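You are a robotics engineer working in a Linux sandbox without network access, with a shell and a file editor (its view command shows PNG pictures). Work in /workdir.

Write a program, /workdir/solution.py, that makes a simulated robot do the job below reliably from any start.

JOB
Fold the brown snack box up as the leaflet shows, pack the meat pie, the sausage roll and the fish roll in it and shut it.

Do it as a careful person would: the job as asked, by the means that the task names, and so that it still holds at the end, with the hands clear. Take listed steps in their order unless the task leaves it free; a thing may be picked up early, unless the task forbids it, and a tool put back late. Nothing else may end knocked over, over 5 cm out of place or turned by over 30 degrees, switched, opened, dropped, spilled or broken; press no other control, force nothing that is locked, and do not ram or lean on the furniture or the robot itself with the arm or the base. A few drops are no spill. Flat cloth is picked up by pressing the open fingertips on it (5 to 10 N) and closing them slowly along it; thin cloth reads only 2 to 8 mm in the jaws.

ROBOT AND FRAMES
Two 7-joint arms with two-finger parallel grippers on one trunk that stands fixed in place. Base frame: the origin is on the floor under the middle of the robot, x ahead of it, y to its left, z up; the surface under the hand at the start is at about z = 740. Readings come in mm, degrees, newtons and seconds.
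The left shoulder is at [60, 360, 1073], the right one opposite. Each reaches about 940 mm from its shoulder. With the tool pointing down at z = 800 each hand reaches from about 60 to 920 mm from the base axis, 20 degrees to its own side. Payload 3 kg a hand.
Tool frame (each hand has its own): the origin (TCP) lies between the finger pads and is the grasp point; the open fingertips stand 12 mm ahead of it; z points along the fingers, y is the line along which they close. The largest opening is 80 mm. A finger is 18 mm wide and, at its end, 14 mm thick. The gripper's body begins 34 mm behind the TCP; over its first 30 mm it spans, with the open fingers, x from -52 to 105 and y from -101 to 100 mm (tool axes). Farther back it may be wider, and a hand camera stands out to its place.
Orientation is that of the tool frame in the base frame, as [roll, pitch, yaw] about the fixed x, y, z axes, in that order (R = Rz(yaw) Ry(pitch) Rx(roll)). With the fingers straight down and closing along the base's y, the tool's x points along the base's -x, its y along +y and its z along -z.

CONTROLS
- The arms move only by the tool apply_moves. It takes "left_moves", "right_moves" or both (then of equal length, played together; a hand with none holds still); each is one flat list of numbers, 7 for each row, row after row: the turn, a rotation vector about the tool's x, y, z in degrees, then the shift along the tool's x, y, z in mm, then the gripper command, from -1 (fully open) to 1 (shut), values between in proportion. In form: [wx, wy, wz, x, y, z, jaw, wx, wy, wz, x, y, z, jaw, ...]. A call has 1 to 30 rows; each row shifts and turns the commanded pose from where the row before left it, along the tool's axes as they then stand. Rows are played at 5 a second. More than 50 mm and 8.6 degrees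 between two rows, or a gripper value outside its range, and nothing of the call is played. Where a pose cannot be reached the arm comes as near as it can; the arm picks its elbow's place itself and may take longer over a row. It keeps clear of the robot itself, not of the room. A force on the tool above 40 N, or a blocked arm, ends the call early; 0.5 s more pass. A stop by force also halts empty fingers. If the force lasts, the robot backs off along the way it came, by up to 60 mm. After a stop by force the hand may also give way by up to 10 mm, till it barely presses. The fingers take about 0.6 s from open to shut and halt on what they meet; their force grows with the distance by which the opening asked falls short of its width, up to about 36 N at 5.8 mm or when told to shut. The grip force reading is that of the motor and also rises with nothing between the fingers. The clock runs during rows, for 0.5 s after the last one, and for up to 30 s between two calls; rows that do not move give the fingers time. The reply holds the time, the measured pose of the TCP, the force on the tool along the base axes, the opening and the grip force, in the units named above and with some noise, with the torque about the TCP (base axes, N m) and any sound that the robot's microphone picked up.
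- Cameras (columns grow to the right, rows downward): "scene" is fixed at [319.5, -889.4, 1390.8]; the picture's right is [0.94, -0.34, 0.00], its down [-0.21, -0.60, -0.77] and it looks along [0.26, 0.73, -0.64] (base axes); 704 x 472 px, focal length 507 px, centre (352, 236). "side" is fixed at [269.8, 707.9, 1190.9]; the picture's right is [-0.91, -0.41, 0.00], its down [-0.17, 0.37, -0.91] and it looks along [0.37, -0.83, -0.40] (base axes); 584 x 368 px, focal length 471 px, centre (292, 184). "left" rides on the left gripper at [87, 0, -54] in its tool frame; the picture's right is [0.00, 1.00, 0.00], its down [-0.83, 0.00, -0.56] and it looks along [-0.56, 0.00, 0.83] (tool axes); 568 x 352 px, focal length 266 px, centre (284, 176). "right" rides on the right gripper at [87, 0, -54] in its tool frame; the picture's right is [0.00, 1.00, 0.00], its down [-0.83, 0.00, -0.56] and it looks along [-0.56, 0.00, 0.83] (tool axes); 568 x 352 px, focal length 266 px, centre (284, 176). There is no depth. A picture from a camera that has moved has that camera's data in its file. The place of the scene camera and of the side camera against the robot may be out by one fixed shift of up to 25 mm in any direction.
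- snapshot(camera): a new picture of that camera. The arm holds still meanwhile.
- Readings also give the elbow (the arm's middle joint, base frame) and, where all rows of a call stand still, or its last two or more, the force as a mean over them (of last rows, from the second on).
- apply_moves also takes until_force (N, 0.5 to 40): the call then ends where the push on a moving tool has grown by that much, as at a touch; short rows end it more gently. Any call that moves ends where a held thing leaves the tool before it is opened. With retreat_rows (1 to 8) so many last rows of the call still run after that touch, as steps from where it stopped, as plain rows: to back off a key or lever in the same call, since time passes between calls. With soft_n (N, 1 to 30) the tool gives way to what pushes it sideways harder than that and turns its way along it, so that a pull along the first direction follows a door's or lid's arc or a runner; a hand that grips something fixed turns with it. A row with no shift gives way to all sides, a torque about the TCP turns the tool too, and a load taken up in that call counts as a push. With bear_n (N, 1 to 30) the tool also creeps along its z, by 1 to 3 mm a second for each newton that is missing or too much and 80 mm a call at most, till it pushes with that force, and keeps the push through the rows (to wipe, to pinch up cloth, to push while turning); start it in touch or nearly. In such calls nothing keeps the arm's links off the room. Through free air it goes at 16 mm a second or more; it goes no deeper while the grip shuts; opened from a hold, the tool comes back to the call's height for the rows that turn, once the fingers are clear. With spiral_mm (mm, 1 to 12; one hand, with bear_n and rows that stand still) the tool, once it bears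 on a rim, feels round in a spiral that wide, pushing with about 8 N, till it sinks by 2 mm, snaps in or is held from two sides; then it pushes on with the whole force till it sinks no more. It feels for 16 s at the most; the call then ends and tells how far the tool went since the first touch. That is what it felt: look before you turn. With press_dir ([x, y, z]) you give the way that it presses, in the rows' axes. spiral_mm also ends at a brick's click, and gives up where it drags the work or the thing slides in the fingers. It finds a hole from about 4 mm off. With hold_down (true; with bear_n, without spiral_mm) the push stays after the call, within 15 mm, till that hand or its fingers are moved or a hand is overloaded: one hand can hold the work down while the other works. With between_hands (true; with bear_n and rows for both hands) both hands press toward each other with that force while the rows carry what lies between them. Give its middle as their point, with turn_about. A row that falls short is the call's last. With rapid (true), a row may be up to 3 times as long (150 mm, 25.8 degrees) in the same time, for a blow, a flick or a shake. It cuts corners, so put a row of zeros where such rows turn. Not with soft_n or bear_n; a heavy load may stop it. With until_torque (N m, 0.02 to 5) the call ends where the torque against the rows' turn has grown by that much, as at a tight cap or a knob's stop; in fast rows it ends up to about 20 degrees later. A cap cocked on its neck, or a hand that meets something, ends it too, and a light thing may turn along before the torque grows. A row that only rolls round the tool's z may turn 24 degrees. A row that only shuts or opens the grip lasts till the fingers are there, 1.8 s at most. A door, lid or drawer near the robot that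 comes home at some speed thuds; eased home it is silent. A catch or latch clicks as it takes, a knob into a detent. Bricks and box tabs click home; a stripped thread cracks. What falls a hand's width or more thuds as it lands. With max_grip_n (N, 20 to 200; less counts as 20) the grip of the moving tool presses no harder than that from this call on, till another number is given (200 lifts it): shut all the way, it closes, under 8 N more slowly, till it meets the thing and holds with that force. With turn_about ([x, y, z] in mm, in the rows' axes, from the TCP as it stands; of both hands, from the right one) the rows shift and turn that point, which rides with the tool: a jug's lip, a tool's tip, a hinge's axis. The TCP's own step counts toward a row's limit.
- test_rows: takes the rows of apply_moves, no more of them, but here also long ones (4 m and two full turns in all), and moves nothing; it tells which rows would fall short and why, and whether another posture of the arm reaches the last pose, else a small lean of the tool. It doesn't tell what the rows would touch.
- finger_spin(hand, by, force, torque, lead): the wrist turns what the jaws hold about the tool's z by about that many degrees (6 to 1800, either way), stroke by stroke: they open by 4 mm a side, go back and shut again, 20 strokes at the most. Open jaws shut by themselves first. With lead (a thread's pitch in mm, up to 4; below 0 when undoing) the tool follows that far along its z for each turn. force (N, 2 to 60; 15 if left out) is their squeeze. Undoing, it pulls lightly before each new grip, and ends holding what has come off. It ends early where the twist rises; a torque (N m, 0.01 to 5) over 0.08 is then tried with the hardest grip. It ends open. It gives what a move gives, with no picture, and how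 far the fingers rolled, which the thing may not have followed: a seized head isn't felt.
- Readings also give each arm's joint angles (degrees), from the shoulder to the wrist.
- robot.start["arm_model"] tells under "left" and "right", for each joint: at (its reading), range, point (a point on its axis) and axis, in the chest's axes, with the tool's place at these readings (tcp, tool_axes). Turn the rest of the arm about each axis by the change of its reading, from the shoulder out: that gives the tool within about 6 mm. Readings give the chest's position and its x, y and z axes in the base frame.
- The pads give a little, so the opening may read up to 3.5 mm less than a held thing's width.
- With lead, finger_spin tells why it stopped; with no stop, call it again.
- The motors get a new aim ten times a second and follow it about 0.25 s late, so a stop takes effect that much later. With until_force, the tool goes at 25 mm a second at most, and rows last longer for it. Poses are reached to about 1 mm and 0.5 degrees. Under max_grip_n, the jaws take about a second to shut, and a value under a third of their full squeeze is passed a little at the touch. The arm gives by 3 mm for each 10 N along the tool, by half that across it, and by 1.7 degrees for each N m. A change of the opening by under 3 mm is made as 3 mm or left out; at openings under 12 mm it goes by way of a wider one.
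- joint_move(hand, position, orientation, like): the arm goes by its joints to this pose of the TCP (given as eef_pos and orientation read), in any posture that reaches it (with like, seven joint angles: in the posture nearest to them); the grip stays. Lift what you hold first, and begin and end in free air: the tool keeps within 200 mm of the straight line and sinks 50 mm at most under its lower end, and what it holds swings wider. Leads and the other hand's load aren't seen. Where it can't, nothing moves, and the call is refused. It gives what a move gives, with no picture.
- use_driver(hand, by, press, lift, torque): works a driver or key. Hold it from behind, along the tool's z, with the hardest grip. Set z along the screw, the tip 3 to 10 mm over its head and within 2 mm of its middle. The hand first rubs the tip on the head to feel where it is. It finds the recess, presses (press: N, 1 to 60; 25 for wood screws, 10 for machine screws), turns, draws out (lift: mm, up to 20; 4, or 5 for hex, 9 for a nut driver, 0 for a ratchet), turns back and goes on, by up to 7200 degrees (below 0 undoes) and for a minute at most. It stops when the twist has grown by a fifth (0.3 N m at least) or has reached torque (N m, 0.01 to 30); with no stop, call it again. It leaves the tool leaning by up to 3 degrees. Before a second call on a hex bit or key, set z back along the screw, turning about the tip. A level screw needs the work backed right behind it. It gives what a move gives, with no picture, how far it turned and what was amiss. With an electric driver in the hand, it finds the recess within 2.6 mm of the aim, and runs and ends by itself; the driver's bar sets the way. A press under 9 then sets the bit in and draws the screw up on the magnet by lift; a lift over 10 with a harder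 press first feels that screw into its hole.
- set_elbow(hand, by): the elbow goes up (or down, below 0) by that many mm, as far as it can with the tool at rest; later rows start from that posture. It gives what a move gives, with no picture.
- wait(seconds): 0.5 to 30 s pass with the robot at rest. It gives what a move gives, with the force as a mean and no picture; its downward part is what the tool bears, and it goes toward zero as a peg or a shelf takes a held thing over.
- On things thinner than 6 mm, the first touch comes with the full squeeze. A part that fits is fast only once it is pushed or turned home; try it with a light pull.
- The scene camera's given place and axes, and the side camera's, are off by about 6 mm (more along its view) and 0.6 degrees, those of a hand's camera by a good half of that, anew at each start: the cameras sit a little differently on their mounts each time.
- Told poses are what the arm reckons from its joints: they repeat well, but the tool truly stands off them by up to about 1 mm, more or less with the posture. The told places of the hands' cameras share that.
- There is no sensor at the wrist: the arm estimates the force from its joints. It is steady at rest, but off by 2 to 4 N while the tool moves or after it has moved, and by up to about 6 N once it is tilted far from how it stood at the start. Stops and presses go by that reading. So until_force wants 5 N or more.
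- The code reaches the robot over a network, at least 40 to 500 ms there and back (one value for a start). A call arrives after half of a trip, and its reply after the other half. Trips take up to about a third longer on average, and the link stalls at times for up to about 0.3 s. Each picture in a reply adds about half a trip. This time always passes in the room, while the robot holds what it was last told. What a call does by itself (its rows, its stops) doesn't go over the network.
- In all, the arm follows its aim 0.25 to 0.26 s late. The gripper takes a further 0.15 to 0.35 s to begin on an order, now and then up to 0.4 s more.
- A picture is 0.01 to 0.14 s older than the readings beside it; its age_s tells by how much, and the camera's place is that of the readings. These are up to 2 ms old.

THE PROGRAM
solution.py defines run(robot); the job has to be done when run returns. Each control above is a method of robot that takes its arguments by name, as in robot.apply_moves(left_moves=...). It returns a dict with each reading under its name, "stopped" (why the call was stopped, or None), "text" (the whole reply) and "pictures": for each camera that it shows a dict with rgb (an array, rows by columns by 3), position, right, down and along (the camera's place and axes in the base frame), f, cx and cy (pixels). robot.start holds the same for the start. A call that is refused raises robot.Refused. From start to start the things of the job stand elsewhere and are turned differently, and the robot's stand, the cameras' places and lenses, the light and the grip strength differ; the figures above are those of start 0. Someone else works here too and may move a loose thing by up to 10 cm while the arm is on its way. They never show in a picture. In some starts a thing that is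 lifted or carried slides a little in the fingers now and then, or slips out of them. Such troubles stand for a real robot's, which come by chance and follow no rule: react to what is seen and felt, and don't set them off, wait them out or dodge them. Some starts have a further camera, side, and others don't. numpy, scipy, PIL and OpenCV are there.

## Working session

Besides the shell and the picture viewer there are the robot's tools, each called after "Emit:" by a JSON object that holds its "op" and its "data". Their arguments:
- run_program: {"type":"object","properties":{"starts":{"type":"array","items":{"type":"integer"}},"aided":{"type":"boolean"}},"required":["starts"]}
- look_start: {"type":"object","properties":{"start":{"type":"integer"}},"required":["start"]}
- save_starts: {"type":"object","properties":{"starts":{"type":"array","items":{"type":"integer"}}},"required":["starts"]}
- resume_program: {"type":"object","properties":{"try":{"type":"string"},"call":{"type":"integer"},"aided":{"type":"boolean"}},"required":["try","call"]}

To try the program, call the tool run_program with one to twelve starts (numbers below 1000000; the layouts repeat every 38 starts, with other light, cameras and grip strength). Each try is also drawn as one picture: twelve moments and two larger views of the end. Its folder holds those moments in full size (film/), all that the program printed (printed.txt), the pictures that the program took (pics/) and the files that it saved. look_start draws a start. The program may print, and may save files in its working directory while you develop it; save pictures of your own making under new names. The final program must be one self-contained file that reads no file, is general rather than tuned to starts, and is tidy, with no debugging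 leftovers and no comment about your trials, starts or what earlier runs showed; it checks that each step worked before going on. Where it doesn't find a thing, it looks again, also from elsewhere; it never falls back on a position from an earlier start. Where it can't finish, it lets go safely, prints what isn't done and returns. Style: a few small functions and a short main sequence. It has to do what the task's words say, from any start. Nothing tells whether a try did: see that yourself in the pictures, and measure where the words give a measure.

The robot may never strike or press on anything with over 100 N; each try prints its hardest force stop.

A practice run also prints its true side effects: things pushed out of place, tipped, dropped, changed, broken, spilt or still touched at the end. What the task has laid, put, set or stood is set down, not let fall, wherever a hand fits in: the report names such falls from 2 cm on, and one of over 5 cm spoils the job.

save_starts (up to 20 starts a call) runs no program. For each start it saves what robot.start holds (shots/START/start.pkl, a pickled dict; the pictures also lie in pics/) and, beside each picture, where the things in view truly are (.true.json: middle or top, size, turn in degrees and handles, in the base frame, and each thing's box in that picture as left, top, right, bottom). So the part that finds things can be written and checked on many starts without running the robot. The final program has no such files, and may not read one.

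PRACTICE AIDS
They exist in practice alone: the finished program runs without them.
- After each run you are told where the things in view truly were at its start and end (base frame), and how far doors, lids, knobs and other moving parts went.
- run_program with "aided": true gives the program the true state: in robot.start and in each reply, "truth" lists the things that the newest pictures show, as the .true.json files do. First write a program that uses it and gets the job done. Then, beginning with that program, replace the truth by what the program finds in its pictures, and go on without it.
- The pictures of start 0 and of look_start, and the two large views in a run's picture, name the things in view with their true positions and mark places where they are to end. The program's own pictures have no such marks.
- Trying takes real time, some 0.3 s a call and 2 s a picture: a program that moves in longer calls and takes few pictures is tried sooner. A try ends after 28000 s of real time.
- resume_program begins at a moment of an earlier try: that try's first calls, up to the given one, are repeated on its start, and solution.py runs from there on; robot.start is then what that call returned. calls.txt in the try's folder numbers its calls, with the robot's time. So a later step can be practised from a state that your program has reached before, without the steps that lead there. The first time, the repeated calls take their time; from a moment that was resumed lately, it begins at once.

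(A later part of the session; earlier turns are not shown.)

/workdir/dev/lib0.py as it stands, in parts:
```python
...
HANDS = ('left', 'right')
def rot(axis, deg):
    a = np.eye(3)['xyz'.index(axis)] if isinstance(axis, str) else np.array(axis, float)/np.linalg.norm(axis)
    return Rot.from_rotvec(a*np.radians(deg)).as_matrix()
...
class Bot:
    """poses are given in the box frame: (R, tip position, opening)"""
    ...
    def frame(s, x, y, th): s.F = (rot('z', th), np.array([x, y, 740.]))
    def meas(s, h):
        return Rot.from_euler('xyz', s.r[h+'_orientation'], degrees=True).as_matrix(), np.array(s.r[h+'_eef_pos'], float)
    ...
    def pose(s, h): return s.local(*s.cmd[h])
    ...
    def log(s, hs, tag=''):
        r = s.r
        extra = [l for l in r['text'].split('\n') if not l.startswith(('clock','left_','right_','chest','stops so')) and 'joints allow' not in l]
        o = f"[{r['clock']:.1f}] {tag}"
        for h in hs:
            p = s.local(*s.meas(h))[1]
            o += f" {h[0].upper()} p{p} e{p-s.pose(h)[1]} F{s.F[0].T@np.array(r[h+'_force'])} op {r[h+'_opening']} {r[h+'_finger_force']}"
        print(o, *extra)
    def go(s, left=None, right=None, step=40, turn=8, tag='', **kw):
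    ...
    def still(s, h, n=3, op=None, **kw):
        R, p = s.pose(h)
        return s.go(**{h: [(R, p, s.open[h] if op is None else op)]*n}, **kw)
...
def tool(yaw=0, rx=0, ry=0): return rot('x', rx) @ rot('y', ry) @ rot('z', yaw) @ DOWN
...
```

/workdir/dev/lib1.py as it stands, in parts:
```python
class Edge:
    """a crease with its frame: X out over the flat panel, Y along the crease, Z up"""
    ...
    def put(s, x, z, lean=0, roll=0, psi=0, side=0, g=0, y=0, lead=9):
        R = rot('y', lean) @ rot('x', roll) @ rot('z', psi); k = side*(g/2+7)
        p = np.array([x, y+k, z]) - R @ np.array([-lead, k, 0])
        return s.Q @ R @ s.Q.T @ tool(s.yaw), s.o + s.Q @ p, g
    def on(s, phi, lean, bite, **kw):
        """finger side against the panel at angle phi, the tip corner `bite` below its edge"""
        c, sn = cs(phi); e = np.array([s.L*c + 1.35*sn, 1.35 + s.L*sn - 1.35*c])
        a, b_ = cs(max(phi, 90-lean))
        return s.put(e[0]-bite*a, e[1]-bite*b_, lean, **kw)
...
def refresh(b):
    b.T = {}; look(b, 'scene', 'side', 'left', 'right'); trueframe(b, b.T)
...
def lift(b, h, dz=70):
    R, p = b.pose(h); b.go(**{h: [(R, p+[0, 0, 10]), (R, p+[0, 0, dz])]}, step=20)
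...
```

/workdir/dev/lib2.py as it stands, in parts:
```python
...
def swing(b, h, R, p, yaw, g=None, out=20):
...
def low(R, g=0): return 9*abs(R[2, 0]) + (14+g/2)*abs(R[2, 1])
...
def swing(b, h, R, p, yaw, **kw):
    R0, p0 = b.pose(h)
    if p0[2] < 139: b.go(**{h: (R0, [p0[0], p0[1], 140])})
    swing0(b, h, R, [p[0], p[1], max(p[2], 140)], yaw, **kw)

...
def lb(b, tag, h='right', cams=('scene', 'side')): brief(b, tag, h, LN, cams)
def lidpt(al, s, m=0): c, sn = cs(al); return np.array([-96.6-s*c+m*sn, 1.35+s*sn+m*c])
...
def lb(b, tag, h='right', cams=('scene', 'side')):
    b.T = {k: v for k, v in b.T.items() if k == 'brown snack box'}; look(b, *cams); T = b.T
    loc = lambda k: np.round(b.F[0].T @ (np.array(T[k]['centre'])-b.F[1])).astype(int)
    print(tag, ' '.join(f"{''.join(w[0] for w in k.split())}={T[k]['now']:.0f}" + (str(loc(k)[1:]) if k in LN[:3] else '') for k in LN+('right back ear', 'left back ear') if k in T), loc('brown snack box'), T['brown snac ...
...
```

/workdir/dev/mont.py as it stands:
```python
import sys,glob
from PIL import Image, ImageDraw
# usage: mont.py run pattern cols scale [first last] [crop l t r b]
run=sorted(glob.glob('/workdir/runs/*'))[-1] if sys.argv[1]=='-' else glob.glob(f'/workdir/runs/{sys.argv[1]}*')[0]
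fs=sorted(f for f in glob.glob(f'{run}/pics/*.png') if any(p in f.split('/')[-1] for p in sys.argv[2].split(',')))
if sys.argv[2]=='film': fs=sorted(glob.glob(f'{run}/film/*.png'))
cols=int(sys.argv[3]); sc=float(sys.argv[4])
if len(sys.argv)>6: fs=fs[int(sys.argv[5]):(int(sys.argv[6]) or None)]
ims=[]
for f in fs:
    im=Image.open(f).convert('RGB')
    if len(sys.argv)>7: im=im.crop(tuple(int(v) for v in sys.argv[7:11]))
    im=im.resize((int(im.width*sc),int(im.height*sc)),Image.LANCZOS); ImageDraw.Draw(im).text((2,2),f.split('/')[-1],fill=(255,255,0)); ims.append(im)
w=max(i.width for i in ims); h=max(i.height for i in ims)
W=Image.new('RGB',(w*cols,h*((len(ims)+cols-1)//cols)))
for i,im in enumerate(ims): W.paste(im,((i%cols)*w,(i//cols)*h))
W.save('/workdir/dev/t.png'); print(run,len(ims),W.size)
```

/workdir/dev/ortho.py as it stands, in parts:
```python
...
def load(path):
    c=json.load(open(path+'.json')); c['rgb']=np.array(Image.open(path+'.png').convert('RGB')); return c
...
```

Emit:
{"op": "resume_program", "data": {"try": "055_start18", "call": 295, "aided": true}}

```text
start 18: the program ran to its end; ended at 510 s after 25 calls; force stops 0; side effects: none; picture: runs/059_start18/film.png
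truly, at the start (base frame, mm): brown snack box middle [546.0, -108.0, 741.0], turned 180.0 degrees; meat pie middle [449.0, 214.0, 753.0], turned 61.0 degrees; brown snack box inside top [546.0, -110.0, 743.0], turned 180.0 degrees; sausage roll middle [597.0, 192.0, 753.0], turned 77.0 degrees; fish roll middle [654.0, 291.0, 752.0], turned 3.0 degrees; brown snack box right side middle [428.0, -107.0, 741.0], turned to 0.0 degrees (shut 90.0, open 0.0); brown snack box front wall middle [547.0, 15.0, 741.0], turned to -0.0 degrees (shut 90.0, open 0.0); brown snack box right front ear middle [429.0, 15.0, 741.0], turned to -0.0 degrees (shut 90.0, open 0.0); brown snack box back wall middle [545.0, -231.0, 741.0], turned to -0.0 degrees (shut 90.0, open 0.0); brown snack box inner wall middle [547.0, 75.0, 741.0], turned to -0.0 degrees (shut 90.0, open 0.0); brown snack box wall top middle [547.0, 45.0, 741.0], turned to -0.0 degrees (shut 90.0, open 0.0); brown snack box left side middle [664.0, -109.0, 741.0], turned to 0.0 degrees (shut 90.0, open 0.0); brown snack box right back ear middle [427.0, -230.0, 741.0], turned to 0.0 degrees (shut 90.0, open 0.0); brown snack box left front ear middle [665.0, 14.0, 741.0], turned to -0.0 degrees (shut 90.0, open 0.0); brown snack box left back ear middle [663.0, -231.0, 741.0], turned to 0.0 degrees (shut 90.0, open 0.0); brown snack box lid middle [544.0, -349.0, 741.0], turned to 0.0 degrees (shut 90.0, open 0.0)
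truly, at the end (base frame, mm): brown snack box middle [561.0, -7.0, 741.0], turned -178.0 degrees; meat pie middle [449.0, 214.0, 753.0], turned 61.0 degrees; brown snack box inside top [561.0, -9.0, 743.0], turned -178.0 degrees; brown snack box left lid wing middle [655.0, -240.0, 795.0], turned to 93.3 degrees (shut 90.0, open 0.0); brown snack box lid middle [569.0, -244.0, 774.0], turned to -1.4 degrees (shut 90.0, open 0.0); brown snack box lid flap middle [572.0, -326.0, 814.0], turned to 98.0 degrees (shut 90.0, open 0.0); brown snack box back wall middle [565.0, -129.0, 748.0], turned to 13.8 degrees (shut 90.0, open 0.0); brown snack box left back ear middle [626.0, -96.0, 767.0], turned to 94.1 degrees (shut 90.0, open 0.0); brown snack box right lid wing middle [465.0, -249.0, 785.0], turned to 31.7 degrees (shut 90.0, open 0.0); brown snack box right back ear middle [502.0, -98.0, 768.0], turned to 98.3 degrees (shut 90.0, open 0.0); brown snack box left side middle [652.0, -4.0, 768.0], turned to 91.4 degrees (shut 90.0, open 0.0); brown snack box right side middle [470.0, -10.0, 768.0], turned to 90.1 degrees (shut 90.0, open 0.0); brown snack box wall top middle [558.0, 86.0, 795.0], turned to 85.2 degrees (shut 90.0, open 0.0); brown snack box inner wall middle [558.0, 83.0, 769.0], turned to 94.0 degrees (shut 90.0, open 0.0); leaflet middle [912.0, -32.0, 873.0], turned -97.0 degrees
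truly, parts that move: brown snack box right side turns from 90 (shut) to 0 (open) degrees: 0 at the start, 0 to 90.1 on the way, 90.1 at the end; brown snack box front wall turns from 90 (shut) to 0 (open) degrees: -0 at the start, -0 to -0 on the way, -0 at the end; brown snack box right front ear turns from 90 (shut) to 0 (open) degrees: -0 at the start, -0 to -0 on the way, -0 at the end; brown snack box back wall turns from 90 (shut) to 0 (open) degrees: -0 at the start, -0 to 23.7 on the way, 13.8 at the end; brown snack box inner wall turns from 90 (shut) to 0 (open) degrees: -0 at the start, -0 to 94.1 on the way, 94 at the end; brown snack box wall top turns from 90 (shut) to 0 (open) degrees: -0 at the start, -0 to 85.2 on the way, 85.2 at the end; brown snack box left side turns from 90 (shut) to 0 (open) degrees: 0 at the start, 0 to 91.5 on the way, 91.4 at the end; brown snack box right back ear turns from 90 (shut) to 0 (open) degrees: 0 at the start, 0 to 98.4 on the way, 98.3 at the end
frame [558.7  -9.1] 0.1
swing right 5.3s [-19.4 -23.9  34.2 163.9  21.5  38.1  -4.6] [13.0, -294.0, 1389.9] [-0.1  0.6  0.7] clock: 472.2
swing left 4.9s [  35.9   46.1   12.4   79.8   -0.5   46.4 -135.8] [279.1, 180.0, 1234.1] [-0.3 -0.3  0.7] clock: 477.1
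pressed bw=18[-123    2] l=4[-240   10] lf=98[-326   39] rlw=6 llw=93 rbe=98 lbe=94 [ 1 -4 31] 18 L [-3.  2. 17.] R [-1. -0. -7.]
[501.4]  L p[  27.9 -206.8    4.9] e[2.9 1.2 5. ] F[4.9 2.2 7.9] op 0.0 19.8 R p[-101.7 -287.9   28.5] e[-38.7  -0.9  22.3] F[-4.8 -2.4 -2.2] op 0.0 20.1
swept bw=13[-120    1] l=0[-238    1] lf=98[-326   23] rlw=58 llw=93 rbe=98 lbe=94 [ 4  0 23] 13 L [5. 2. 8.] R [-5. -2. -2.]
rest bw=14[-119    8] l=-1[-234   34] lf=98[-316   74] rlw=32 llw=93 rbe=98 lbe=94 [2 3 1] 0 L [1. 0. 0.] R [1. 1. 0.]
frame [561.4  -7.1] 2.0
```

```bash
cd /workdir; ls runs/059_start18/pics; python dev/mont.py 059 scene,side 3 0.9 2 7
```

```text
346_side.json
346_side.png
347_scene.json
347_scene.png
348_side.json
348_side.png
349_left.json
349_left.png
350_right.json
350_right.png
356_scene.json
356_scene.png
357_side.json
357_side.png
361_scene.json
361_scene.png
362_side.json
362_side.png
363_right.json
363_right.png
366_scene.json
366_scene.png
367_side.json
367_side.png
368_scene.json
368_scene.png
369_side.json
369_side.png
370_left.json
370_left.png
371_right.json
371_right.png
/workdir/runs/059_start18 5 (1899, 848)
```

View /workdir/dev/t.png

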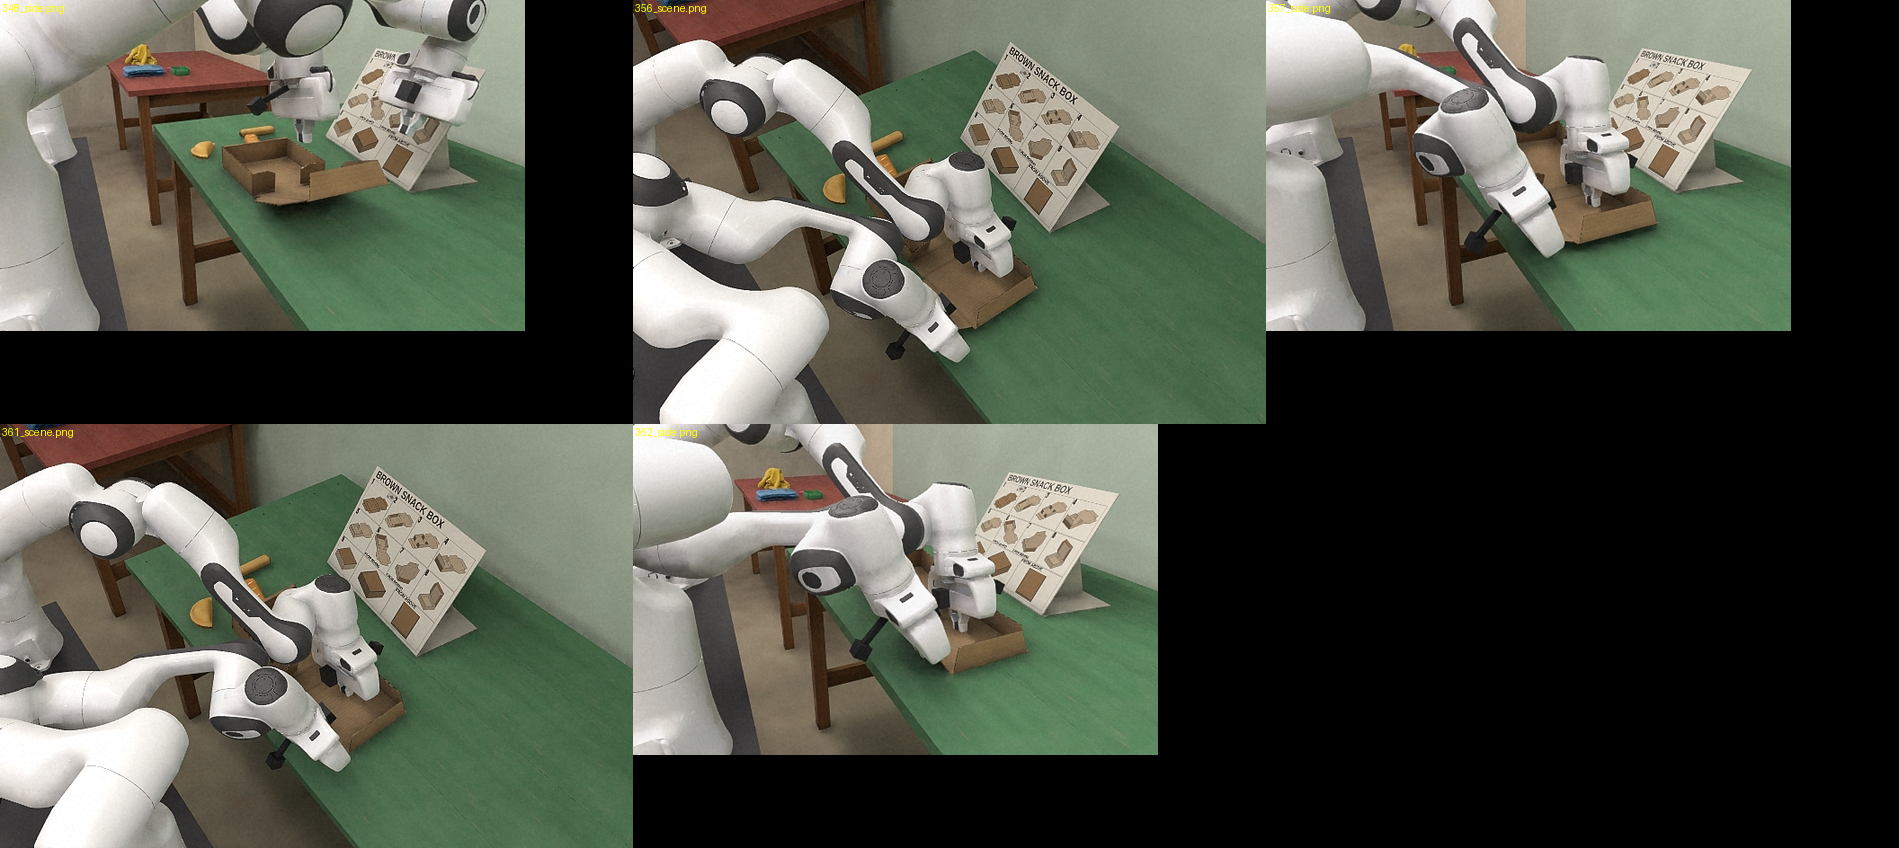

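```bash
cd /workdir; cat > dev/kin.py <<'E'
import numpy as np, pickle
from scipy.spatial.transform import Rotation as Rot
from scipy.optimize import least_squares
exec(open('/workdir/dev/lib0.py').read())
exec(open('/workdir/dev/lib1.py').read())
S = pickle.load(open('/workdir/shots/18/start.pkl','rb')); M = S['arm_model']; CH = np.array([0,0,1073.])
def fk(h, q):
    m = M[h]; R = np.eye(3); t = np.zeros(3); pts = []
    for i in range(7):
        p = np.array(m['point'][i]); pts.append(R@p+t+CH)
        Q = rot(m['axis'][i], q[i]-m['at'][i]); t = t + R@(p-Q@p); R = R@Q
    return R@np.array(m['tool_axes']).T, R@np.array(m['tcp'])+t+CH, pts
def ik(h, R, p, q0, elbow=None, w=0.01):
    lo, hi = np.array(M[h]['range']).T
    def f(q):
        R1, p1, pts = fk(h, q)
        return np.r_[p1-p, 300*Rot.from_matrix(R.T@R1).as_rotvec(), w*(q-q0) if elbow is None else 0.02*(pts[3]-elbow)]
    r = least_squares(f, np.clip(q0, lo+1, hi-1), bounds=(lo, hi))
    return r.x, np.linalg.norm(r.fun[:6]), fk(h, r.x)[2]
def world(F, R, p):
    Q = rot('z', F[2]); R = Q@R
    return R, Q@np.array(p, float)+[F[0], F[1], 740]-12*R[:,2]
E
cat > /tmp/a.py <<'E'
exec(open('/workdir/dev/kin.py').read())
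E=Edge(-87.1,-260,180,0,43)
for F in ((559,-10,0),(590,10,0)):
  for lean in (25,15):
    for a in (15,90,170):
        R,p,g=E.on(a,lean,10); R,p=world(F,R,p)
        for el in ((60,-360,1400),(40,-560,1300),(100,-700,1150)):
            q,e,pts=ik('right',R,p,np.array([10,-10,0,150,0,40,0.]),np.array(el))
            print(F,lean,a,q.round(),round(e,1),pts[3].round(),pts[4].round())
E
python /tmp/a.py
python - <<'E'
import json,glob
for s in range(38):
    for c in ('scene','side','left','right'):
        try: T=json.load(open(f'/workdir/shots/{s}/pics/000_{c}.true.json'))['things']
        except Exception as e: continue
        L=[t for t in T if t['name']=='leaflet']
        if L: print(s,L[0].get('centre'),L[0].get('yaw'),L[0].get('size')); break
E
```

```text
(559, -10, 0) 25 15 [ 41.  31. -20. 164.   0. -33.  25.] 18.0 [ 252. -232. 1304.] [ 274. -299.  918.]
(559, -10, 0) 25 15 [ 40.  31. -20. 164.   1. -33.  25.] 18.0 [ 253. -234. 1304.] [ 273. -299.  918.]
(559, -10, 0) 25 15 [ 40.  31. -19. 164.   1. -33.  24.] 18.0 [ 253. -235. 1305.] [ 273. -298.  917.]
(559, -10, 0) 25 90 [ 23.  25.  -4. 162.  13. -31.   8.] 0.1 [ 255. -282. 1323.] [ 291. -282.  932.]
(559, -10, 0) 25 90 [  8.  26.  13. 161.  26. -33.  -6.] 0.4 [ 267. -312. 1321.] [ 291. -261.  932.]
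(559, -10, 0) 25 90 [  7.  26.  14. 161.  26. -33.  -7.] 0.7 [ 267. -314. 1321.] [ 291. -260.  933.]
(559, -10, 0) 25 170 [ 20.  32.  -3. 155.  11. -31.   7.] 0.1 [ 284. -282. 1297.] [ 324. -281.  906.]
(559, -10, 0) 25 170 [  5.  33.  15. 153.  27. -33. -11.] 0.4 [ 298. -319. 1293.] [ 325. -253.  907.]
(559, -10, 0) 25 170 [  4.  33.  15. 153.  28. -33. -12.] 0.6 [ 298. -320. 1293.] [ 326. -253.  907.]
(559, -10, 0) 15 15 [ 23.  26.  -4. 163.   8. -23.  12.] 0.1 [ 259. -284. 1321.] [ 284. -288.  929.]
(559, -10, 0) 15 15 [-16.  36.  40. 156.  54. -33. -37.] 0.2 [ 301. -372. 1294.] [ 299. -217.  933.]
(559, -10, 0) 15 15 [-16.  36.  41. 156.  54. -33. -37.] 0.3 [ 301. -373. 1293.] [ 300. -217.  933.]
(559, -10, 0) 15 90 [ 26.  20. -10. 160.   5. -13.  12.] 0.1 [ 231. -293. 1343.] [ 322. -289.  961.]
(559, -10, 0) 15 90 [-26.  37.  52. 147.  78. -33. -64.] 0.1 [ 294. -402. 1297.] [ 368. -191.  974.]
(559, -10, 0) 15 90 [-26.  37.  52. 147.  78. -33. -64.] 0.2 [ 294. -402. 1297.] [ 368. -191.  974.]
(559, -10, 0) 15 170 [ 21.  27.  -7. 152.   4. -14.  12.] 0.1 [ 265. -291. 1318.] [ 356. -288.  935.]
(559, -10, 0) 15 170 [-22.  42.  46. 139.  78. -33. -68.] 0.1 [ 319. -399. 1269.] [ 407. -188.  949.]
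(559, -10, 0) 15 170 [-22.  42.  46. 139.  78. -33. -68.] 0.2 [ 319. -399. 1269.] [ 407. -188.  949.]
(590, 10, 0) 25 15 [ 41.  34. -19. 159.   1. -33.  26.] 4.3 [ 260. -224. 1293.] [ 296. -286.  907.]
(590, 10, 0) 25 15 [ 39.  33. -17. 159.   3. -33.  24.] 4.4 [ 262. -229. 1294.] [ 295. -284.  906.]
(590, 10, 0) 25 15 [ 37.  33. -16. 159.   4. -33.  22.] 4.5 [ 263. -232. 1294.] [ 294. -281.  906.]
(590, 10, 0) 25 90 [ 27.  26.  -6. 156.  15. -27.   7.] 0.1 [ 255. -270. 1319.] [ 322. -261.  932.]
(590, 10, 0) 25 90 [ -4.  31.  30. 152.  45. -33. -26.] 0.2 [ 287. -335. 1306.] [ 329. -211.  936.]
(590, 10, 0) 25 90 [ -4.  31.  30. 152.  45. -33. -26.] 0.4 [ 287. -335. 1306.] [ 330. -211.  936.]
(590, 10, 0) 25 170 [ 24.  33.  -5. 149.  14. -26.   7.] 0.1 [ 284. -269. 1292.] [ 355. -260.  906.]
(590, 10, 0) 25 170 [ -4.  38.  28. 144.  46. -33. -31.] 0.2 [ 314. -339. 1277.] [ 366. -205.  911.]
(590, 10, 0) 25 170 [ -4.  38.  28. 144.  46. -33. -31.] 0.4 [ 314. -339. 1277.] [ 366. -205.  912.]
(590, 10, 0) 15 15 [ 26.  27.  -6. 157.   8. -18.  13.] 0.1 [ 258. -272. 1317.] [ 315. -270.  929.]
(590, 10, 0) 15 15 [-15.  39.  43. 147.  67. -33. -50.] 0.2 [ 313. -371. 1280.] [ 343. -183.  936.]
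(590, 10, 0) 15 15 [-15.  39.  43. 147.  67. -33. -50.] 0.3 [ 313. -371. 1280.] [ 344. -183.  936.]
(590, 10, 0) 15 90 [ 29.  22. -13. 154.  -2.  -9.  20.] 0.1 [ 237. -283. 1336.] [ 356. -280.  962.]
(590, 10, 0) 15 90 [ -62.   49.   63.  144. -103.   39.   84.] 0.1 [ 248. -557. 1254.] [ 428. -338.  981.]
(590, 10, 0) 15 90 [ -76.   80.   73.  146. -113.   68.   75.] 0.1 [ 213. -647. 1106.] [ 414. -335.  978.]
(590, 10, 0) 15 170 [ 24.  29. -10. 146.  -3.  -9.  19.] 0.1 [ 270. -281. 1310.] [ 390. -279.  936.]
(590, 10, 0) 15 170 [ -55.   53.   57.  137. -103.   39.   83.] 0.1 [ 275. -550. 1229.] [ 459. -337.  955.]
(590, 10, 0) 15 170 [ -71.   82.   70.  139. -115.   66.   73.] 0.1 [ 235. -635. 1090.] [ 445. -334.  951.]
9 [952.0, -94.0, 873.0] -97.0 [420.0, 193.0, 265.0]
11 [939.0, -87.0, 873.0] -106.0 [420.0, 193.0, 265.0]
14 [929.0, -166.0, 873.0] -89.0 [420.0, 193.0, 265.0]
27 [941.0, -103.0, 873.0] -83.0 [420.0, 193.0, 265.0]
30 [973.0, -109.0, 873.0] -83.0 [420.0, 193.0, 265.0]
```

```bash
cd /workdir; cat > /tmp/a.py <<'E'
exec(open('/workdir/dev/kin.py').read())
E=Edge(-87.1,-260,180,0,43)
for F in ((500,-10,0),(500,30,0),(559,-10,0)):
  for lean in (25,15):
    for a,dz in ((15,150),(15,0),(90,0),(170,0)):
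        R,p,g=E.on(a,lean,10); p=p+[-15*(a==15),0,dz]; R,p=world(F,R,p)
        q,e,pts=ik('right',R,p,np.array([-70,70,70,146,-110,60,80.]),np.array((150,-620,1200)))
        print(F,lean,a,dz,q.round(),round(e,1),pts[3].round(),pts[4].round())
E
python /tmp/a.py
python - <<'E'
import json,glob
T=json.load(open(f'/workdir/shots/3/pics/000_scene.true.json'))
print([t['name'] for t in T['things']], T.keys())
E
```

```text
(500, -10, 0) 25 15 150 [-164.   20.  164.  174.  -99.    5.   98.] 7.5 [  36. -391. 1397.] [ 272. -358. 1085.]
(500, -10, 0) 25 15 0 [ -81.   60.   60.  167. -143.   56.  103.] 0.0 [ 175. -639. 1197.] [ 277. -356.  945.]
(500, -10, 0) 25 90 0 [ -83.   60.   68.  163. -132.   54.   95.] 0.0 [ 170. -639. 1203.] [ 318. -358.  972.]
(500, -10, 0) 25 170 0 [ -76.   63.   63.  155. -133.   53.   95.] 0.0 [ 202. -633. 1184.] [ 352. -358.  946.]
(500, -10, 0) 15 15 150 [-107.   69.  103.  174.  -90.   65.   72.] 3.6 [  52. -659. 1205.] [ 271. -352. 1094.]
(500, -10, 0) 15 15 0 [ -82.   60.   63.  165. -127.   53.   93.] 0.0 [ 176. -639. 1198.] [ 297. -358.  952.]
(500, -10, 0) 15 90 0 [ -83.   61.   71.  160. -115.   54.   85.] 0.0 [ 173. -638. 1202.] [ 338. -358.  981.]
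(500, -10, 0) 15 170 0 [ -76.   63.   65.  153. -117.   52.   84.] 0.0 [ 205. -631. 1184.] [ 371. -358.  955.]
(500, 30, 0) 25 15 150 [-111.   37.  120.  174.  -94.   34.   94.] 3.1 [  69. -531. 1351.] [ 267. -316. 1088.]
(500, 30, 0) 25 15 0 [ -73.   65.   62.  166. -140.   63.  106.] 0.0 [ 216. -629. 1173.] [ 282. -315.  947.]
(500, 30, 0) 25 90 0 [ -76.   64.   70.  161. -130.   60.   99.] 0.0 [ 209. -628. 1186.] [ 323. -317.  975.]
(500, 30, 0) 25 170 0 [ -70.   66.   65.  154. -132.   58.   98.] 0.0 [ 234. -619. 1168.] [ 356. -317.  949.]
(500, 30, 0) 15 15 150 [-96.  68. 102. 172. -90.  67.  81.] 0.0 [ 110. -654. 1207.] [ 280. -317. 1097.]
(500, 30, 0) 15 15 0 [ -74.   64.   64.  163. -125.   59.   97.] 0.0 [ 215. -628. 1177.] [ 304. -317.  954.]
(500, 30, 0) 15 90 0 [ -75.   64.   72.  158. -114.   58.   90.] 0.0 [ 212. -626. 1187.] [ 346. -318.  983.]
(500, 30, 0) 15 170 0 [ -69.   66.   67.  151. -116.   56.   89.] 0.0 [ 237. -616. 1170.] [ 378. -318.  957.]
(559, -10, 0) 25 15 150 [-101.   65.   97.  169. -105.   59.   79.] 0.1 [  84. -653. 1215.] [ 303. -356. 1079.]
(559, -10, 0) 25 15 0 [ -77.   62.   62.  159. -137.   53.   98.] 0.0 [ 196. -635. 1186.] [ 330. -357.  942.]
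(559, -10, 0) 25 90 0 [ -78.   63.   68.  154. -127.   52.   90.] 0.0 [ 197. -632. 1190.] [ 370. -358.  969.]
(559, -10, 0) 25 170 0 [ -72.   65.   64.  146. -128.   51.   90.] 0.0 [ 226. -624. 1171.] [ 403. -358.  943.]
(559, -10, 0) 15 15 150 [-98.  66.  98. 165. -91.  64.  72.] 0.0 [ 100. -653. 1211.] [ 325. -353. 1094.]
(559, -10, 0) 15 15 0 [ -77.   63.   64.  156. -121.   52.   87.] 0.0 [ 198. -633. 1186.] [ 348. -358.  950.]
(559, -10, 0) 15 90 0 [ -77.   63.   70.  151. -111.   53.   80.] 0.0 [ 202. -630. 1190.] [ 390. -357.  980.]
(559, -10, 0) 15 170 0 [ -71.   66.   65.  143. -112.   52.   79.] 0.0 [ 231. -620. 1172.] [ 423. -356.  953.]
['brown snack box', 'meat pie', 'brown snack box inside', 'sausage roll', 'fish roll', 'brown snack box inner wall', 'brown snack box wall top', 'brown snack box right front ear', 'brown snack box back wall', 'brown snack box front wall', 'brown snack box right back ear', 'brown snack box right side', 'brown snack box left back ear', 'brown snack box left side', 'brown snack box lid', 'brown snack box right lid wing'] dict_keys(['time_s', 'things'])
```

```bash
cd /workdir; cat >> dev/lib2.py <<'E'
def jm(b, h, R, p, like):
    R0, p0 = b.pose(h)
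    if p0[2] < 139: b.go(**{h: (R0, [p0[0], p0[1], 140])})
    Rw, pw = b.world(R, p); t0 = b.r['clock']
    b.r = b.robot.joint_move(hand=h, position=[float(v) for v in pw], orientation=[float(v) for v in Rot.from_matrix(Rw).as_euler('xyz', degrees=True)], like=[float(v) for v in like])
    b.cmd = {k: b.meas(k) for k in HANDS}
    print(f"jm {h} {b.r['clock']-t0:.1f}s", np.array(b.r[h+'_joint angles']), b.r[h+'_elbow'])
def lid_fold(b, E, RH, hx, hy, ry, top=170, press=8, a0=36, o='left', h='right', like=None):
    s = -96.6-hy; d = low(RH)
    def H(al): y, z = lidpt(al, s, 1.35); return RH, np.array([hx, y, z+d+1]), 0
    def P(a):
        R, p, g = E.on(a, 25, 10); p[2] = max(p[2], 6.2); return R, p, g
    R, p, g = P(15); out = E.Q @ [25, 0, 0]
    if like: jm(b, h, tool(ry[1]), p+out+[0, 0, 140], like)
    else: swing(b, h, tool(ry[1]), p+out+[0, 0, 170], ry[1])
    swing(b, o, RH, H(a0)[1]+[0, 0, 60], ry[0])
    b.go(**{o: [H(a) for a in np.linspace(a0, 9, 10)]})
    b.go(**{h: [(E.put(0, 0, 12)[0], p+out+[0, 0, 60], 0), (R, p+out+[0, 0, 15], 0), (R, p+out/2, 0), (R, p, 0)]})
    b.go(**{o: [H(a) for a in np.linspace(9, 1, 9)[1:]]+[(RH, [hx, hy, z+d], 0) for z in np.arange(5, 4.4-press, -0.8)]}); lb(b, 'pressed'); print(b.r[h+'_joint angles'])
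    b.go(**{h: [P(a) for a in list(range(15, 125, 5))+list(range(125, top, 3))+[top]]}, step=5)
    b.still(h, 15); b.log(HANDS); lb(b, 'swept', cams=('scene', 'side', h)); print(b.r[h+'_joint angles'])
    b.go(**{h: [E.on(a, 25, 10) for a in range(top-8, 80, -8)]+[E.put(30, 80, 15), E.put(70, 160, 0)]}, step=25)
    b.go(**{o: [H(a) for a in (0, 2, 6, 12, 20, 28, a0)]+[(RH, H(a0)[1]+[0, 0, 70], 0)]}); lb(b, 'rest')
E
cat > dev/e24.py <<'E'
def run(robot):
    b = Bot(robot); refresh(b); b.frame(559, -10, 0)
    lid_fold(b, Edge(-87.1, -255, 180, 0, 43), tool(180, rx=-12), 20, -215, (-180, 0), like=[-85,62,75,158,-105,55,80])
    refresh(b)
E
cat dev/lib0.py dev/lib1.py dev/lib2.py dev/e24.py > solution.py
```

```text
(no output)
```

Emit:
{"op": "resume_program", "data": {"try": "055_start18", "call": 295, "aided": true}}

```text
start 18: the program ran to its end; ended at 506 s after 18 calls; force stops 0; side effects: snack box lid is still touched; picture: runs/060_start18/film.png
truly, at the start (base frame, mm): brown snack box middle [546.0, -108.0, 741.0], turned 180.0 degrees; meat pie middle [449.0, 214.0, 753.0], turned 61.0 degrees; brown snack box inside top [546.0, -110.0, 743.0], turned 180.0 degrees; sausage roll middle [597.0, 192.0, 753.0], turned 77.0 degrees; fish roll middle [654.0, 291.0, 752.0], turned 3.0 degrees; brown snack box right side middle [428.0, -107.0, 741.0], turned to 0.0 degrees (shut 90.0, open 0.0); brown snack box front wall middle [547.0, 15.0, 741.0], turned to -0.0 degrees (shut 90.0, open 0.0); brown snack box right front ear middle [429.0, 15.0, 741.0], turned to -0.0 degrees (shut 90.0, open 0.0); brown snack box back wall middle [545.0, -231.0, 741.0], turned to -0.0 degrees (shut 90.0, open 0.0); brown snack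 box inner wall middle [547.0, 75.0, 741.0], turned to -0.0 degrees (shut 90.0, open 0.0); brown snack box wall top middle [547.0, 45.0, 741.0], turned to -0.0 degrees (shut 90.0, open 0.0); brown snack box left side middle [664.0, -109.0, 741.0], turned to 0.0 degrees (shut 90.0, open 0.0); brown snack box right back ear middle [427.0, -230.0, 741.0], turned to 0.0 degrees (shut 90.0, open 0.0); brown snack box left front ear middle [665.0, 14.0, 741.0], turned to -0.0 degrees (shut 90.0, open 0.0); brown snack box left back ear middle [663.0, -231.0, 741.0], turned to 0.0 degrees (shut 90.0, open 0.0); brown snack box lid middle [544.0, -349.0, 741.0], turned to 0.0 degrees (shut 90.0, open 0.0)
truly, at the end (base frame, mm): brown snack box middle [582.0, -9.0, 768.0], turned 163.0 degrees; meat pie middle [449.0, 214.0, 753.0], turned 61.0 degrees; brown snack box inside top [582.0, -11.0, 769.0], turned 163.0 degrees; sausage roll middle [597.0, 192.0, 753.0], turned 77.0 degrees; fish roll middle [654.0, 291.0, 752.0], turned 3.0 degrees; brown snack box left lid wing middle [596.0, -265.0, 762.0], turned to 92.6 degrees (shut 90.0, open 0.0); brown snack box lid middle [515.0, -237.0, 741.0], turned to 0.0 degrees (shut 90.0, open 0.0); brown snack box back wall middle [548.0, -124.0, 741.0], turned to 15.9 degrees (shut 90.0, open 0.0); brown snack box lid flap middle [490.0, -321.0, 763.0], turned to 98.9 degrees (shut 90.0, open 0.0); brown snack box right lid wing middle [410.0, -209.0, 742.0], turned to 0.9 degrees (shut 90.0, open 0.0); brown snack box left back ear middle [615.0, -116.0, 768.0], turned to 96.4 degrees (shut 90.0, open 0.0); brown snack box right back ear middle [496.0, -80.0, 769.0], turned to 98.2 degrees (shut 90.0, open 0.0); brown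 snack box left side middle [667.0, -42.0, 794.0], turned to 91.4 degrees (shut 90.0, open 0.0); brown snack box right side middle [492.0, 10.0, 794.0], turned to 90.1 degrees (shut 90.0, open 0.0); brown snack box inner wall middle [605.0, 67.0, 819.0], turned to 94.0 degrees (shut 90.0, open 0.0); brown snack box wall top middle [604.0, 63.0, 845.0], turned to 85.2 degrees (shut 90.0, open 0.0)
truly, parts that move: brown snack box right side turns from 90 (shut) to 0 (open) degrees: 0 at the start, 0 to 90.1 on the way, 90.1 at the end; brown snack box front wall turns from 90 (shut) to 0 (open) degrees: -0 at the start, -0 to -0 on the way, -0 at the end; brown snack box right front ear turns from 90 (shut) to 0 (open) degrees: -0 at the start, -0 to -0 on the way, -0 at the end; brown snack box back wall turns from 90 (shut) to 0 (open) degrees: -0 at the start, -0 to 23.7 on the way, 15.9 at the end; brown snack box inner wall turns from 90 (shut) to 0 (open) degrees: -0 at the start, -0 to 94.1 on the way, 94 at the end; brown snack box wall top turns from 90 (shut) to 0 (open) degrees: -0 at the start, -0 to 85.2 on the way, 85.2 at the end; brown snack box left side turns from 90 (shut) to 0 (open) degrees: 0 at the start, 0 to 91.5 on the way, 91.4 at the end; brown snack box right back ear turns from 90 (shut) to 0 (open) degrees: 0 at the start, 0 to 98.4 on the way, 98.2 at the end
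frame [558.7  -9.1] 0.1
jm right 6.7s [-92.5  57.9  98.2 157.8 -69.4  63.6  62.9] [130.0, -625.0, 1250.9]
swing left 4.9s [  36.4   46.1   12.4   79.8   -0.8   46.3 -135.1] [278.1, 177.0, 1234.1] [-0.3  0.3  0.2] clock: 478.5
pressed bw=16[-114    1] l=0[-227    1] lf=98[-311   23] rlw=1 llw=93 rbe=98 lbe=96 [23  1 28] 16 L [-4.  1. 10.] R [ 1. -0.  0.]
[-75.2, 60.5, 63.4, 156.7, -133.7, 51.8, 98.2]
[501.4]  L p[  19.5 -216.2    5.1] e[-0.5 -1.2  5.2] F[-2.   0.  10.2] op 0.0 20.3 R p[ -63.6 -254.6    9. ] e[-0.7  0.4  2.8] F[-2.6  1.1  5.9] op 0.0 20.5
swept bw=16[-114    1] l=0[-227    1] lf=99[-311   23] rlw=1 llw=93 rbe=98 lbe=96 [23  1 28] 16 L [-2.  0. 10.] R [-3.  1.  6.]
[-69.6, 63.0, 63.9, 146.2, -126.7, 50.5, 91.8]
[505.5]  R p[-127.7 -255.8   81.8] e[ 38.4  -0.8 -78.2] F[ 0.7  1.1 -2.2] op 0.0 20.3 right hand out of reach, approached as far as the arm can: row 15 (row 15: the arm would meet the other arm; short by 18.0 mm and 3.0 degrees)
```

View /workdir/runs/060_start18/film.png

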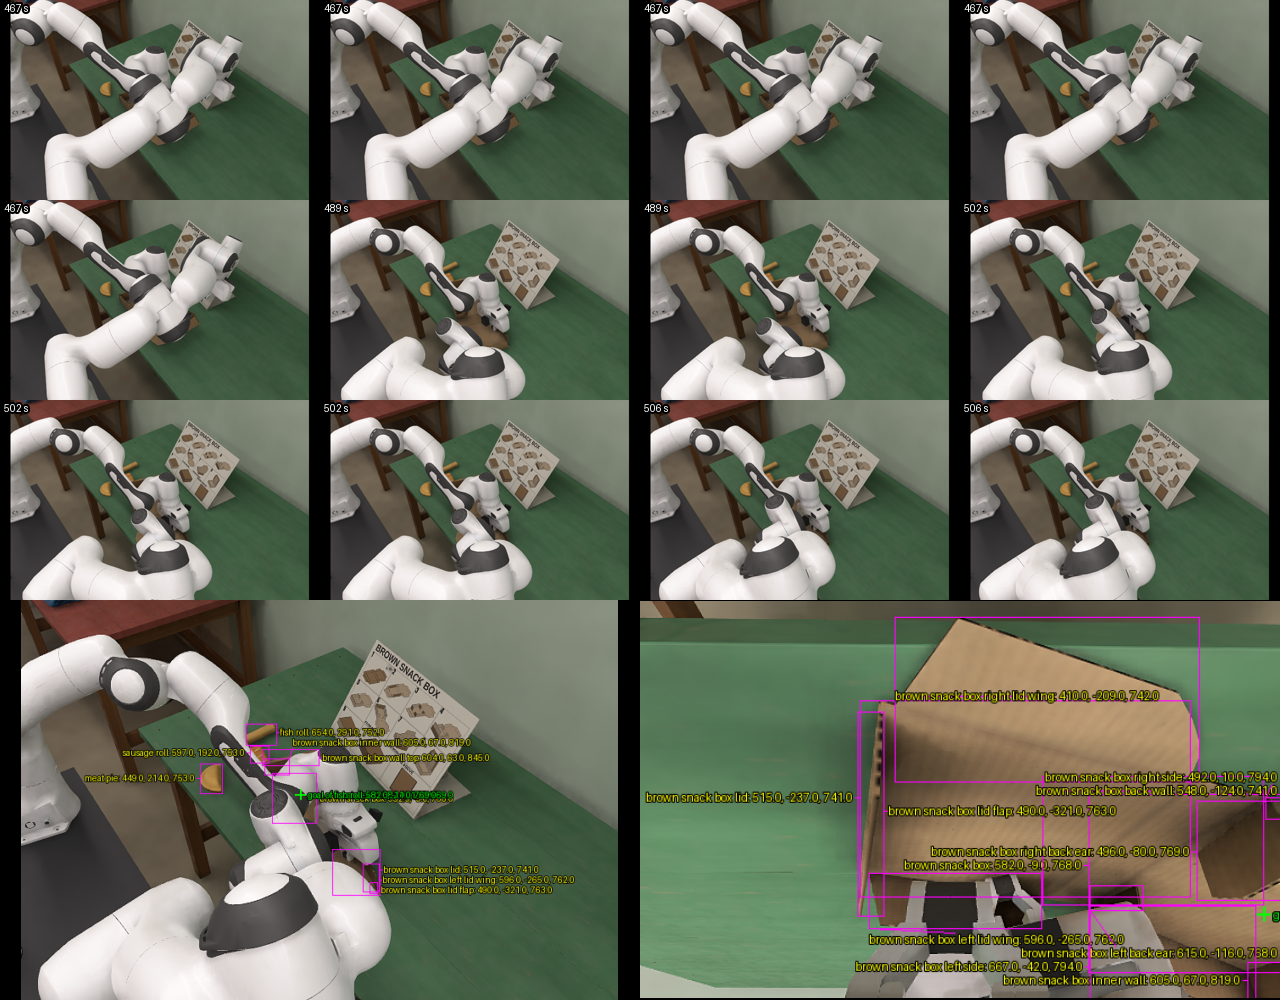

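```bash
cd /workdir; python - <<'E'
s=open('dev/lib2.py').read()
s=s.replace("if like: jm(b, h, tool(ry[1]), p+out+[0, 0, 140], like)","if like: lift(b, h, 80); jm(b, h, tool(ry[1]), [-100,-300,230], like); b.go(**{h:(tool(ry[1]), p+out+[-15, 0, 130], 0)}); lb(b,'jm')")
s=s.replace("""[E.put(30, 80, 15), E.put(70, 160, 0)]}, step=25)
    b.go(**{o: [H(a) for a in (0, 2, 6, 12, 20, 28, a0)]+[(RH, H(a0)[1]+[0, 0, 70], 0)]}); lb(b, 'rest')
""","""[E.put(30, 70, 20), E.put(70, 70, 15)]}, step=25)
    b.go(**{o: [H(a) for a in (0, 2, 6, 12, 20, 28, a0)]+[(RH, H(a0)[1]+[0, 0, 70], 0)]}); lb(b, 'rest')
""")
open('dev/lib2.py','w').write(s)
E
cat dev/lib0.py dev/lib1.py dev/lib2.py dev/e24.py > solution.py
```

```text
(no output)
```

Emit:
{"op": "resume_program", "data": {"try": "055_start18", "call": 295, "aided": true}}

```text
start 18: the program ran to its end; ended at 476 s after 7 calls; force stops 0; side effects: none; picture: runs/061_start18/film.png
truly, at the start (base frame, mm): brown snack box middle [546.0, -108.0, 741.0], turned 180.0 degrees; meat pie middle [449.0, 214.0, 753.0], turned 61.0 degrees; brown snack box inside top [546.0, -110.0, 743.0], turned 180.0 degrees; sausage roll middle [597.0, 192.0, 753.0], turned 77.0 degrees; fish roll middle [654.0, 291.0, 752.0], turned 3.0 degrees; brown snack box right side middle [428.0, -107.0, 741.0], turned to 0.0 degrees (shut 90.0, open 0.0); brown snack box front wall middle [547.0, 15.0, 741.0], turned to -0.0 degrees (shut 90.0, open 0.0); brown snack box right front ear middle [429.0, 15.0, 741.0], turned to -0.0 degrees (shut 90.0, open 0.0); brown snack box back wall middle [545.0, -231.0, 741.0], turned to -0.0 degrees (shut 90.0, open 0.0); brown snack box inner wall middle [547.0, 75.0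, 741.0], turned to -0.0 degrees (shut 90.0, open 0.0); brown snack box wall top middle [547.0, 45.0, 741.0], turned to -0.0 degrees (shut 90.0, open 0.0); brown snack box left side middle [664.0, -109.0, 741.0], turned to 0.0 degrees (shut 90.0, open 0.0); brown snack box right back ear middle [427.0, -230.0, 741.0], turned to 0.0 degrees (shut 90.0, open 0.0); brown snack box left front ear middle [665.0, 14.0, 741.0], turned to -0.0 degrees (shut 90.0, open 0.0); brown snack box left back ear middle [663.0, -231.0, 741.0], turned to 0.0 degrees (shut 90.0, open 0.0); brown snack box lid middle [544.0, -349.0, 741.0], turned to 0.0 degrees (shut 90.0, open 0.0)
truly, at the end (base frame, mm): brown snack box middle [559.0, -9.0, 741.0], turned -180.0 degrees; meat pie middle [449.0, 214.0, 753.0], turned 61.0 degrees; brown snack box inside top [559.0, -11.0, 743.0], turned -180.0 degrees; sausage roll middle [597.0, 192.0, 753.0], turned 77.0 degrees; fish roll middle [654.0, 291.0, 752.0], turned 3.0 degrees; brown snack box lid middle [559.0, -239.0, 797.0], turned to -2.1 degrees (shut 90.0, open 0.0); brown snack box lid flap middle [559.0, -313.0, 850.0], turned to 98.0 degrees (shut 90.0, open 0.0); brown snack box right lid wing middle [451.0, -243.0, 798.0], turned to 1.4 degrees (shut 90.0, open 0.0); brown snack box left lid wing middle [645.0, -235.0, 817.0], turned to 93.3 degrees (shut 90.0, open 0.0); brown snack box back wall middle [559.0, -130.0, 752.0], turned to 23.7 degrees (shut 90.0, open 0.0); brown snack box right back ear middle [497.0, -98.0, 768.0], turned to 98.4 degrees (shut 90.0, open 0.0); brown snack box left back ear middle [621.0, -99.0, 768.0], turned to 96.2 degrees (shut 90.0, open 0.0); brown snack box right side middle [468.0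, -9.0, 768.0], turned to 90.1 degrees (shut 90.0, open 0.0); brown snack box left side middle [651.0, -9.0, 768.0], turned to 89.8 degrees (shut 90.0, open 0.0); brown snack box wall top middle [559.0, 85.0, 795.0], turned to 85.1 degrees (shut 90.0, open 0.0); brown snack box inner wall middle [559.0, 81.0, 769.0], turned to 94.1 degrees (shut 90.0, open 0.0)
truly, parts that move: brown snack box right side turns from 90 (shut) to 0 (open) degrees: 0 at the start, 0 to 90.1 on the way, 90.1 at the end; brown snack box front wall turns from 90 (shut) to 0 (open) degrees: -0 at the start, -0 to -0 on the way, -0 at the end; brown snack box right front ear turns from 90 (shut) to 0 (open) degrees: -0 at the start, -0 to -0 on the way, -0 at the end; brown snack box back wall turns from 90 (shut) to 0 (open) degrees: -0 at the start, -0 to 23.7 on the way, 23.7 at the end; brown snack box inner wall turns from 90 (shut) to 0 (open) degrees: -0 at the start, -0 to 94.1 on the way, 94.1 at the end; brown snack box wall top turns from 90 (shut) to 0 (open) degrees: -0 at the start, -0 to 85.1 on the way, 85.1 at the end; brown snack box left side turns from 90 (shut) to 0 (open) degrees: 0 at the start, 0 to 89.8 on the way, 89.8 at the end; brown snack box right back ear turns from 90 (shut) to 0 (open) degrees: 0 at the start, 0 to 98.4 on the way, 98.4 at the end
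frame [558.7  -9.1] 0.1
jm right 5.9s [-92.4  71.3 107.2 146.  -65.6  83.8  55.3] [126.0, -655.1, 1196.9]
[475.9]  R p[-102.4 -298.3  226.6] e[ 70.5 -43.3  90.4] F[ 2.1 -2.  -0.6] op 0.0 20.3 right hand out of reach, approached as far as the arm can: row 1 (row 1: the arm would meet the other arm; short by 28.0 mm and 0.0 degrees)
```

```bash
cd /workdir; python - <<'E'
s=open('dev/lib2.py').read()
s=s.replace("if like: lift(b, h, 80); jm(b, h, tool(ry[1]), [-100,-300,230], like); b.go(**{h:(tool(ry[1]), p+out+[-15, 0, 130], 0)}); lb(b,'jm')","if like: swing(b, o, RH, [20, -20, 220], ry[0]); lift(b, h, 80); jm(b, h, tool(ry[1]), [-100,-300,230], like); b.go(**{h:[(tool(ry[1]), p+out+[-15, 0, 130], 0), (E.put(0, 0, 12)[0], p+out+[-15, 0, 60], 0)]}); lb(b,'jm'); b.go(**{o:(RH, H(a0)[1]+[0, 0, 60], 0)})")
s=s.replace("""    swing(b, o, RH, H(a0)[1]+[0, 0, 60], ry[0])
    b.go(**{o: [H(a) for a in np.linspace(a0, 9, 10)]})
    b.go(**{h: [(E.put(0, 0, 12)[0], p+out+[0, 0, 60], 0), (R, p+out+[0, 0, 15], 0), (R, p+out/2, 0), (R, p, 0)]})
    b.go(**{o: [H(a) for a in np.linspace(9, 1, 9)[1:]]+[(RH, [hx, hy, z+d], 0) for z in np.arange(5, 4.4-press, -0.8)]}); lb(b, 'pressed'); print""","""    if not like: swing(b, o, RH, H(a0)[1]+[0, 0, 60], ry[0])
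    b.go(**{o: [H(a) for a in np.linspace(a0, 9, 10)]})
    b.go(**{h: [(E.put(0, 0, 12)[0], p+out+[0, 0, 60], 0), (R, p+out+[0, 0, 15], 0), (R, p+out/2, 0), (R, p, 0)]})
    b.go(**{o: [H(a) for a in np.linspace(9, 1, 9)[1:]]+[(RH, [hx, hy, z+d], 0) for z in np.arange(5, 4.4-press, -0.8)]}); lb(b, 'pressed'); print""")
open('dev/lib2.py','w').write(s)
E
cat dev/lib0.py dev/lib1.py dev/lib2.py dev/e24.py > solution.py
```

```text
(no output)
```

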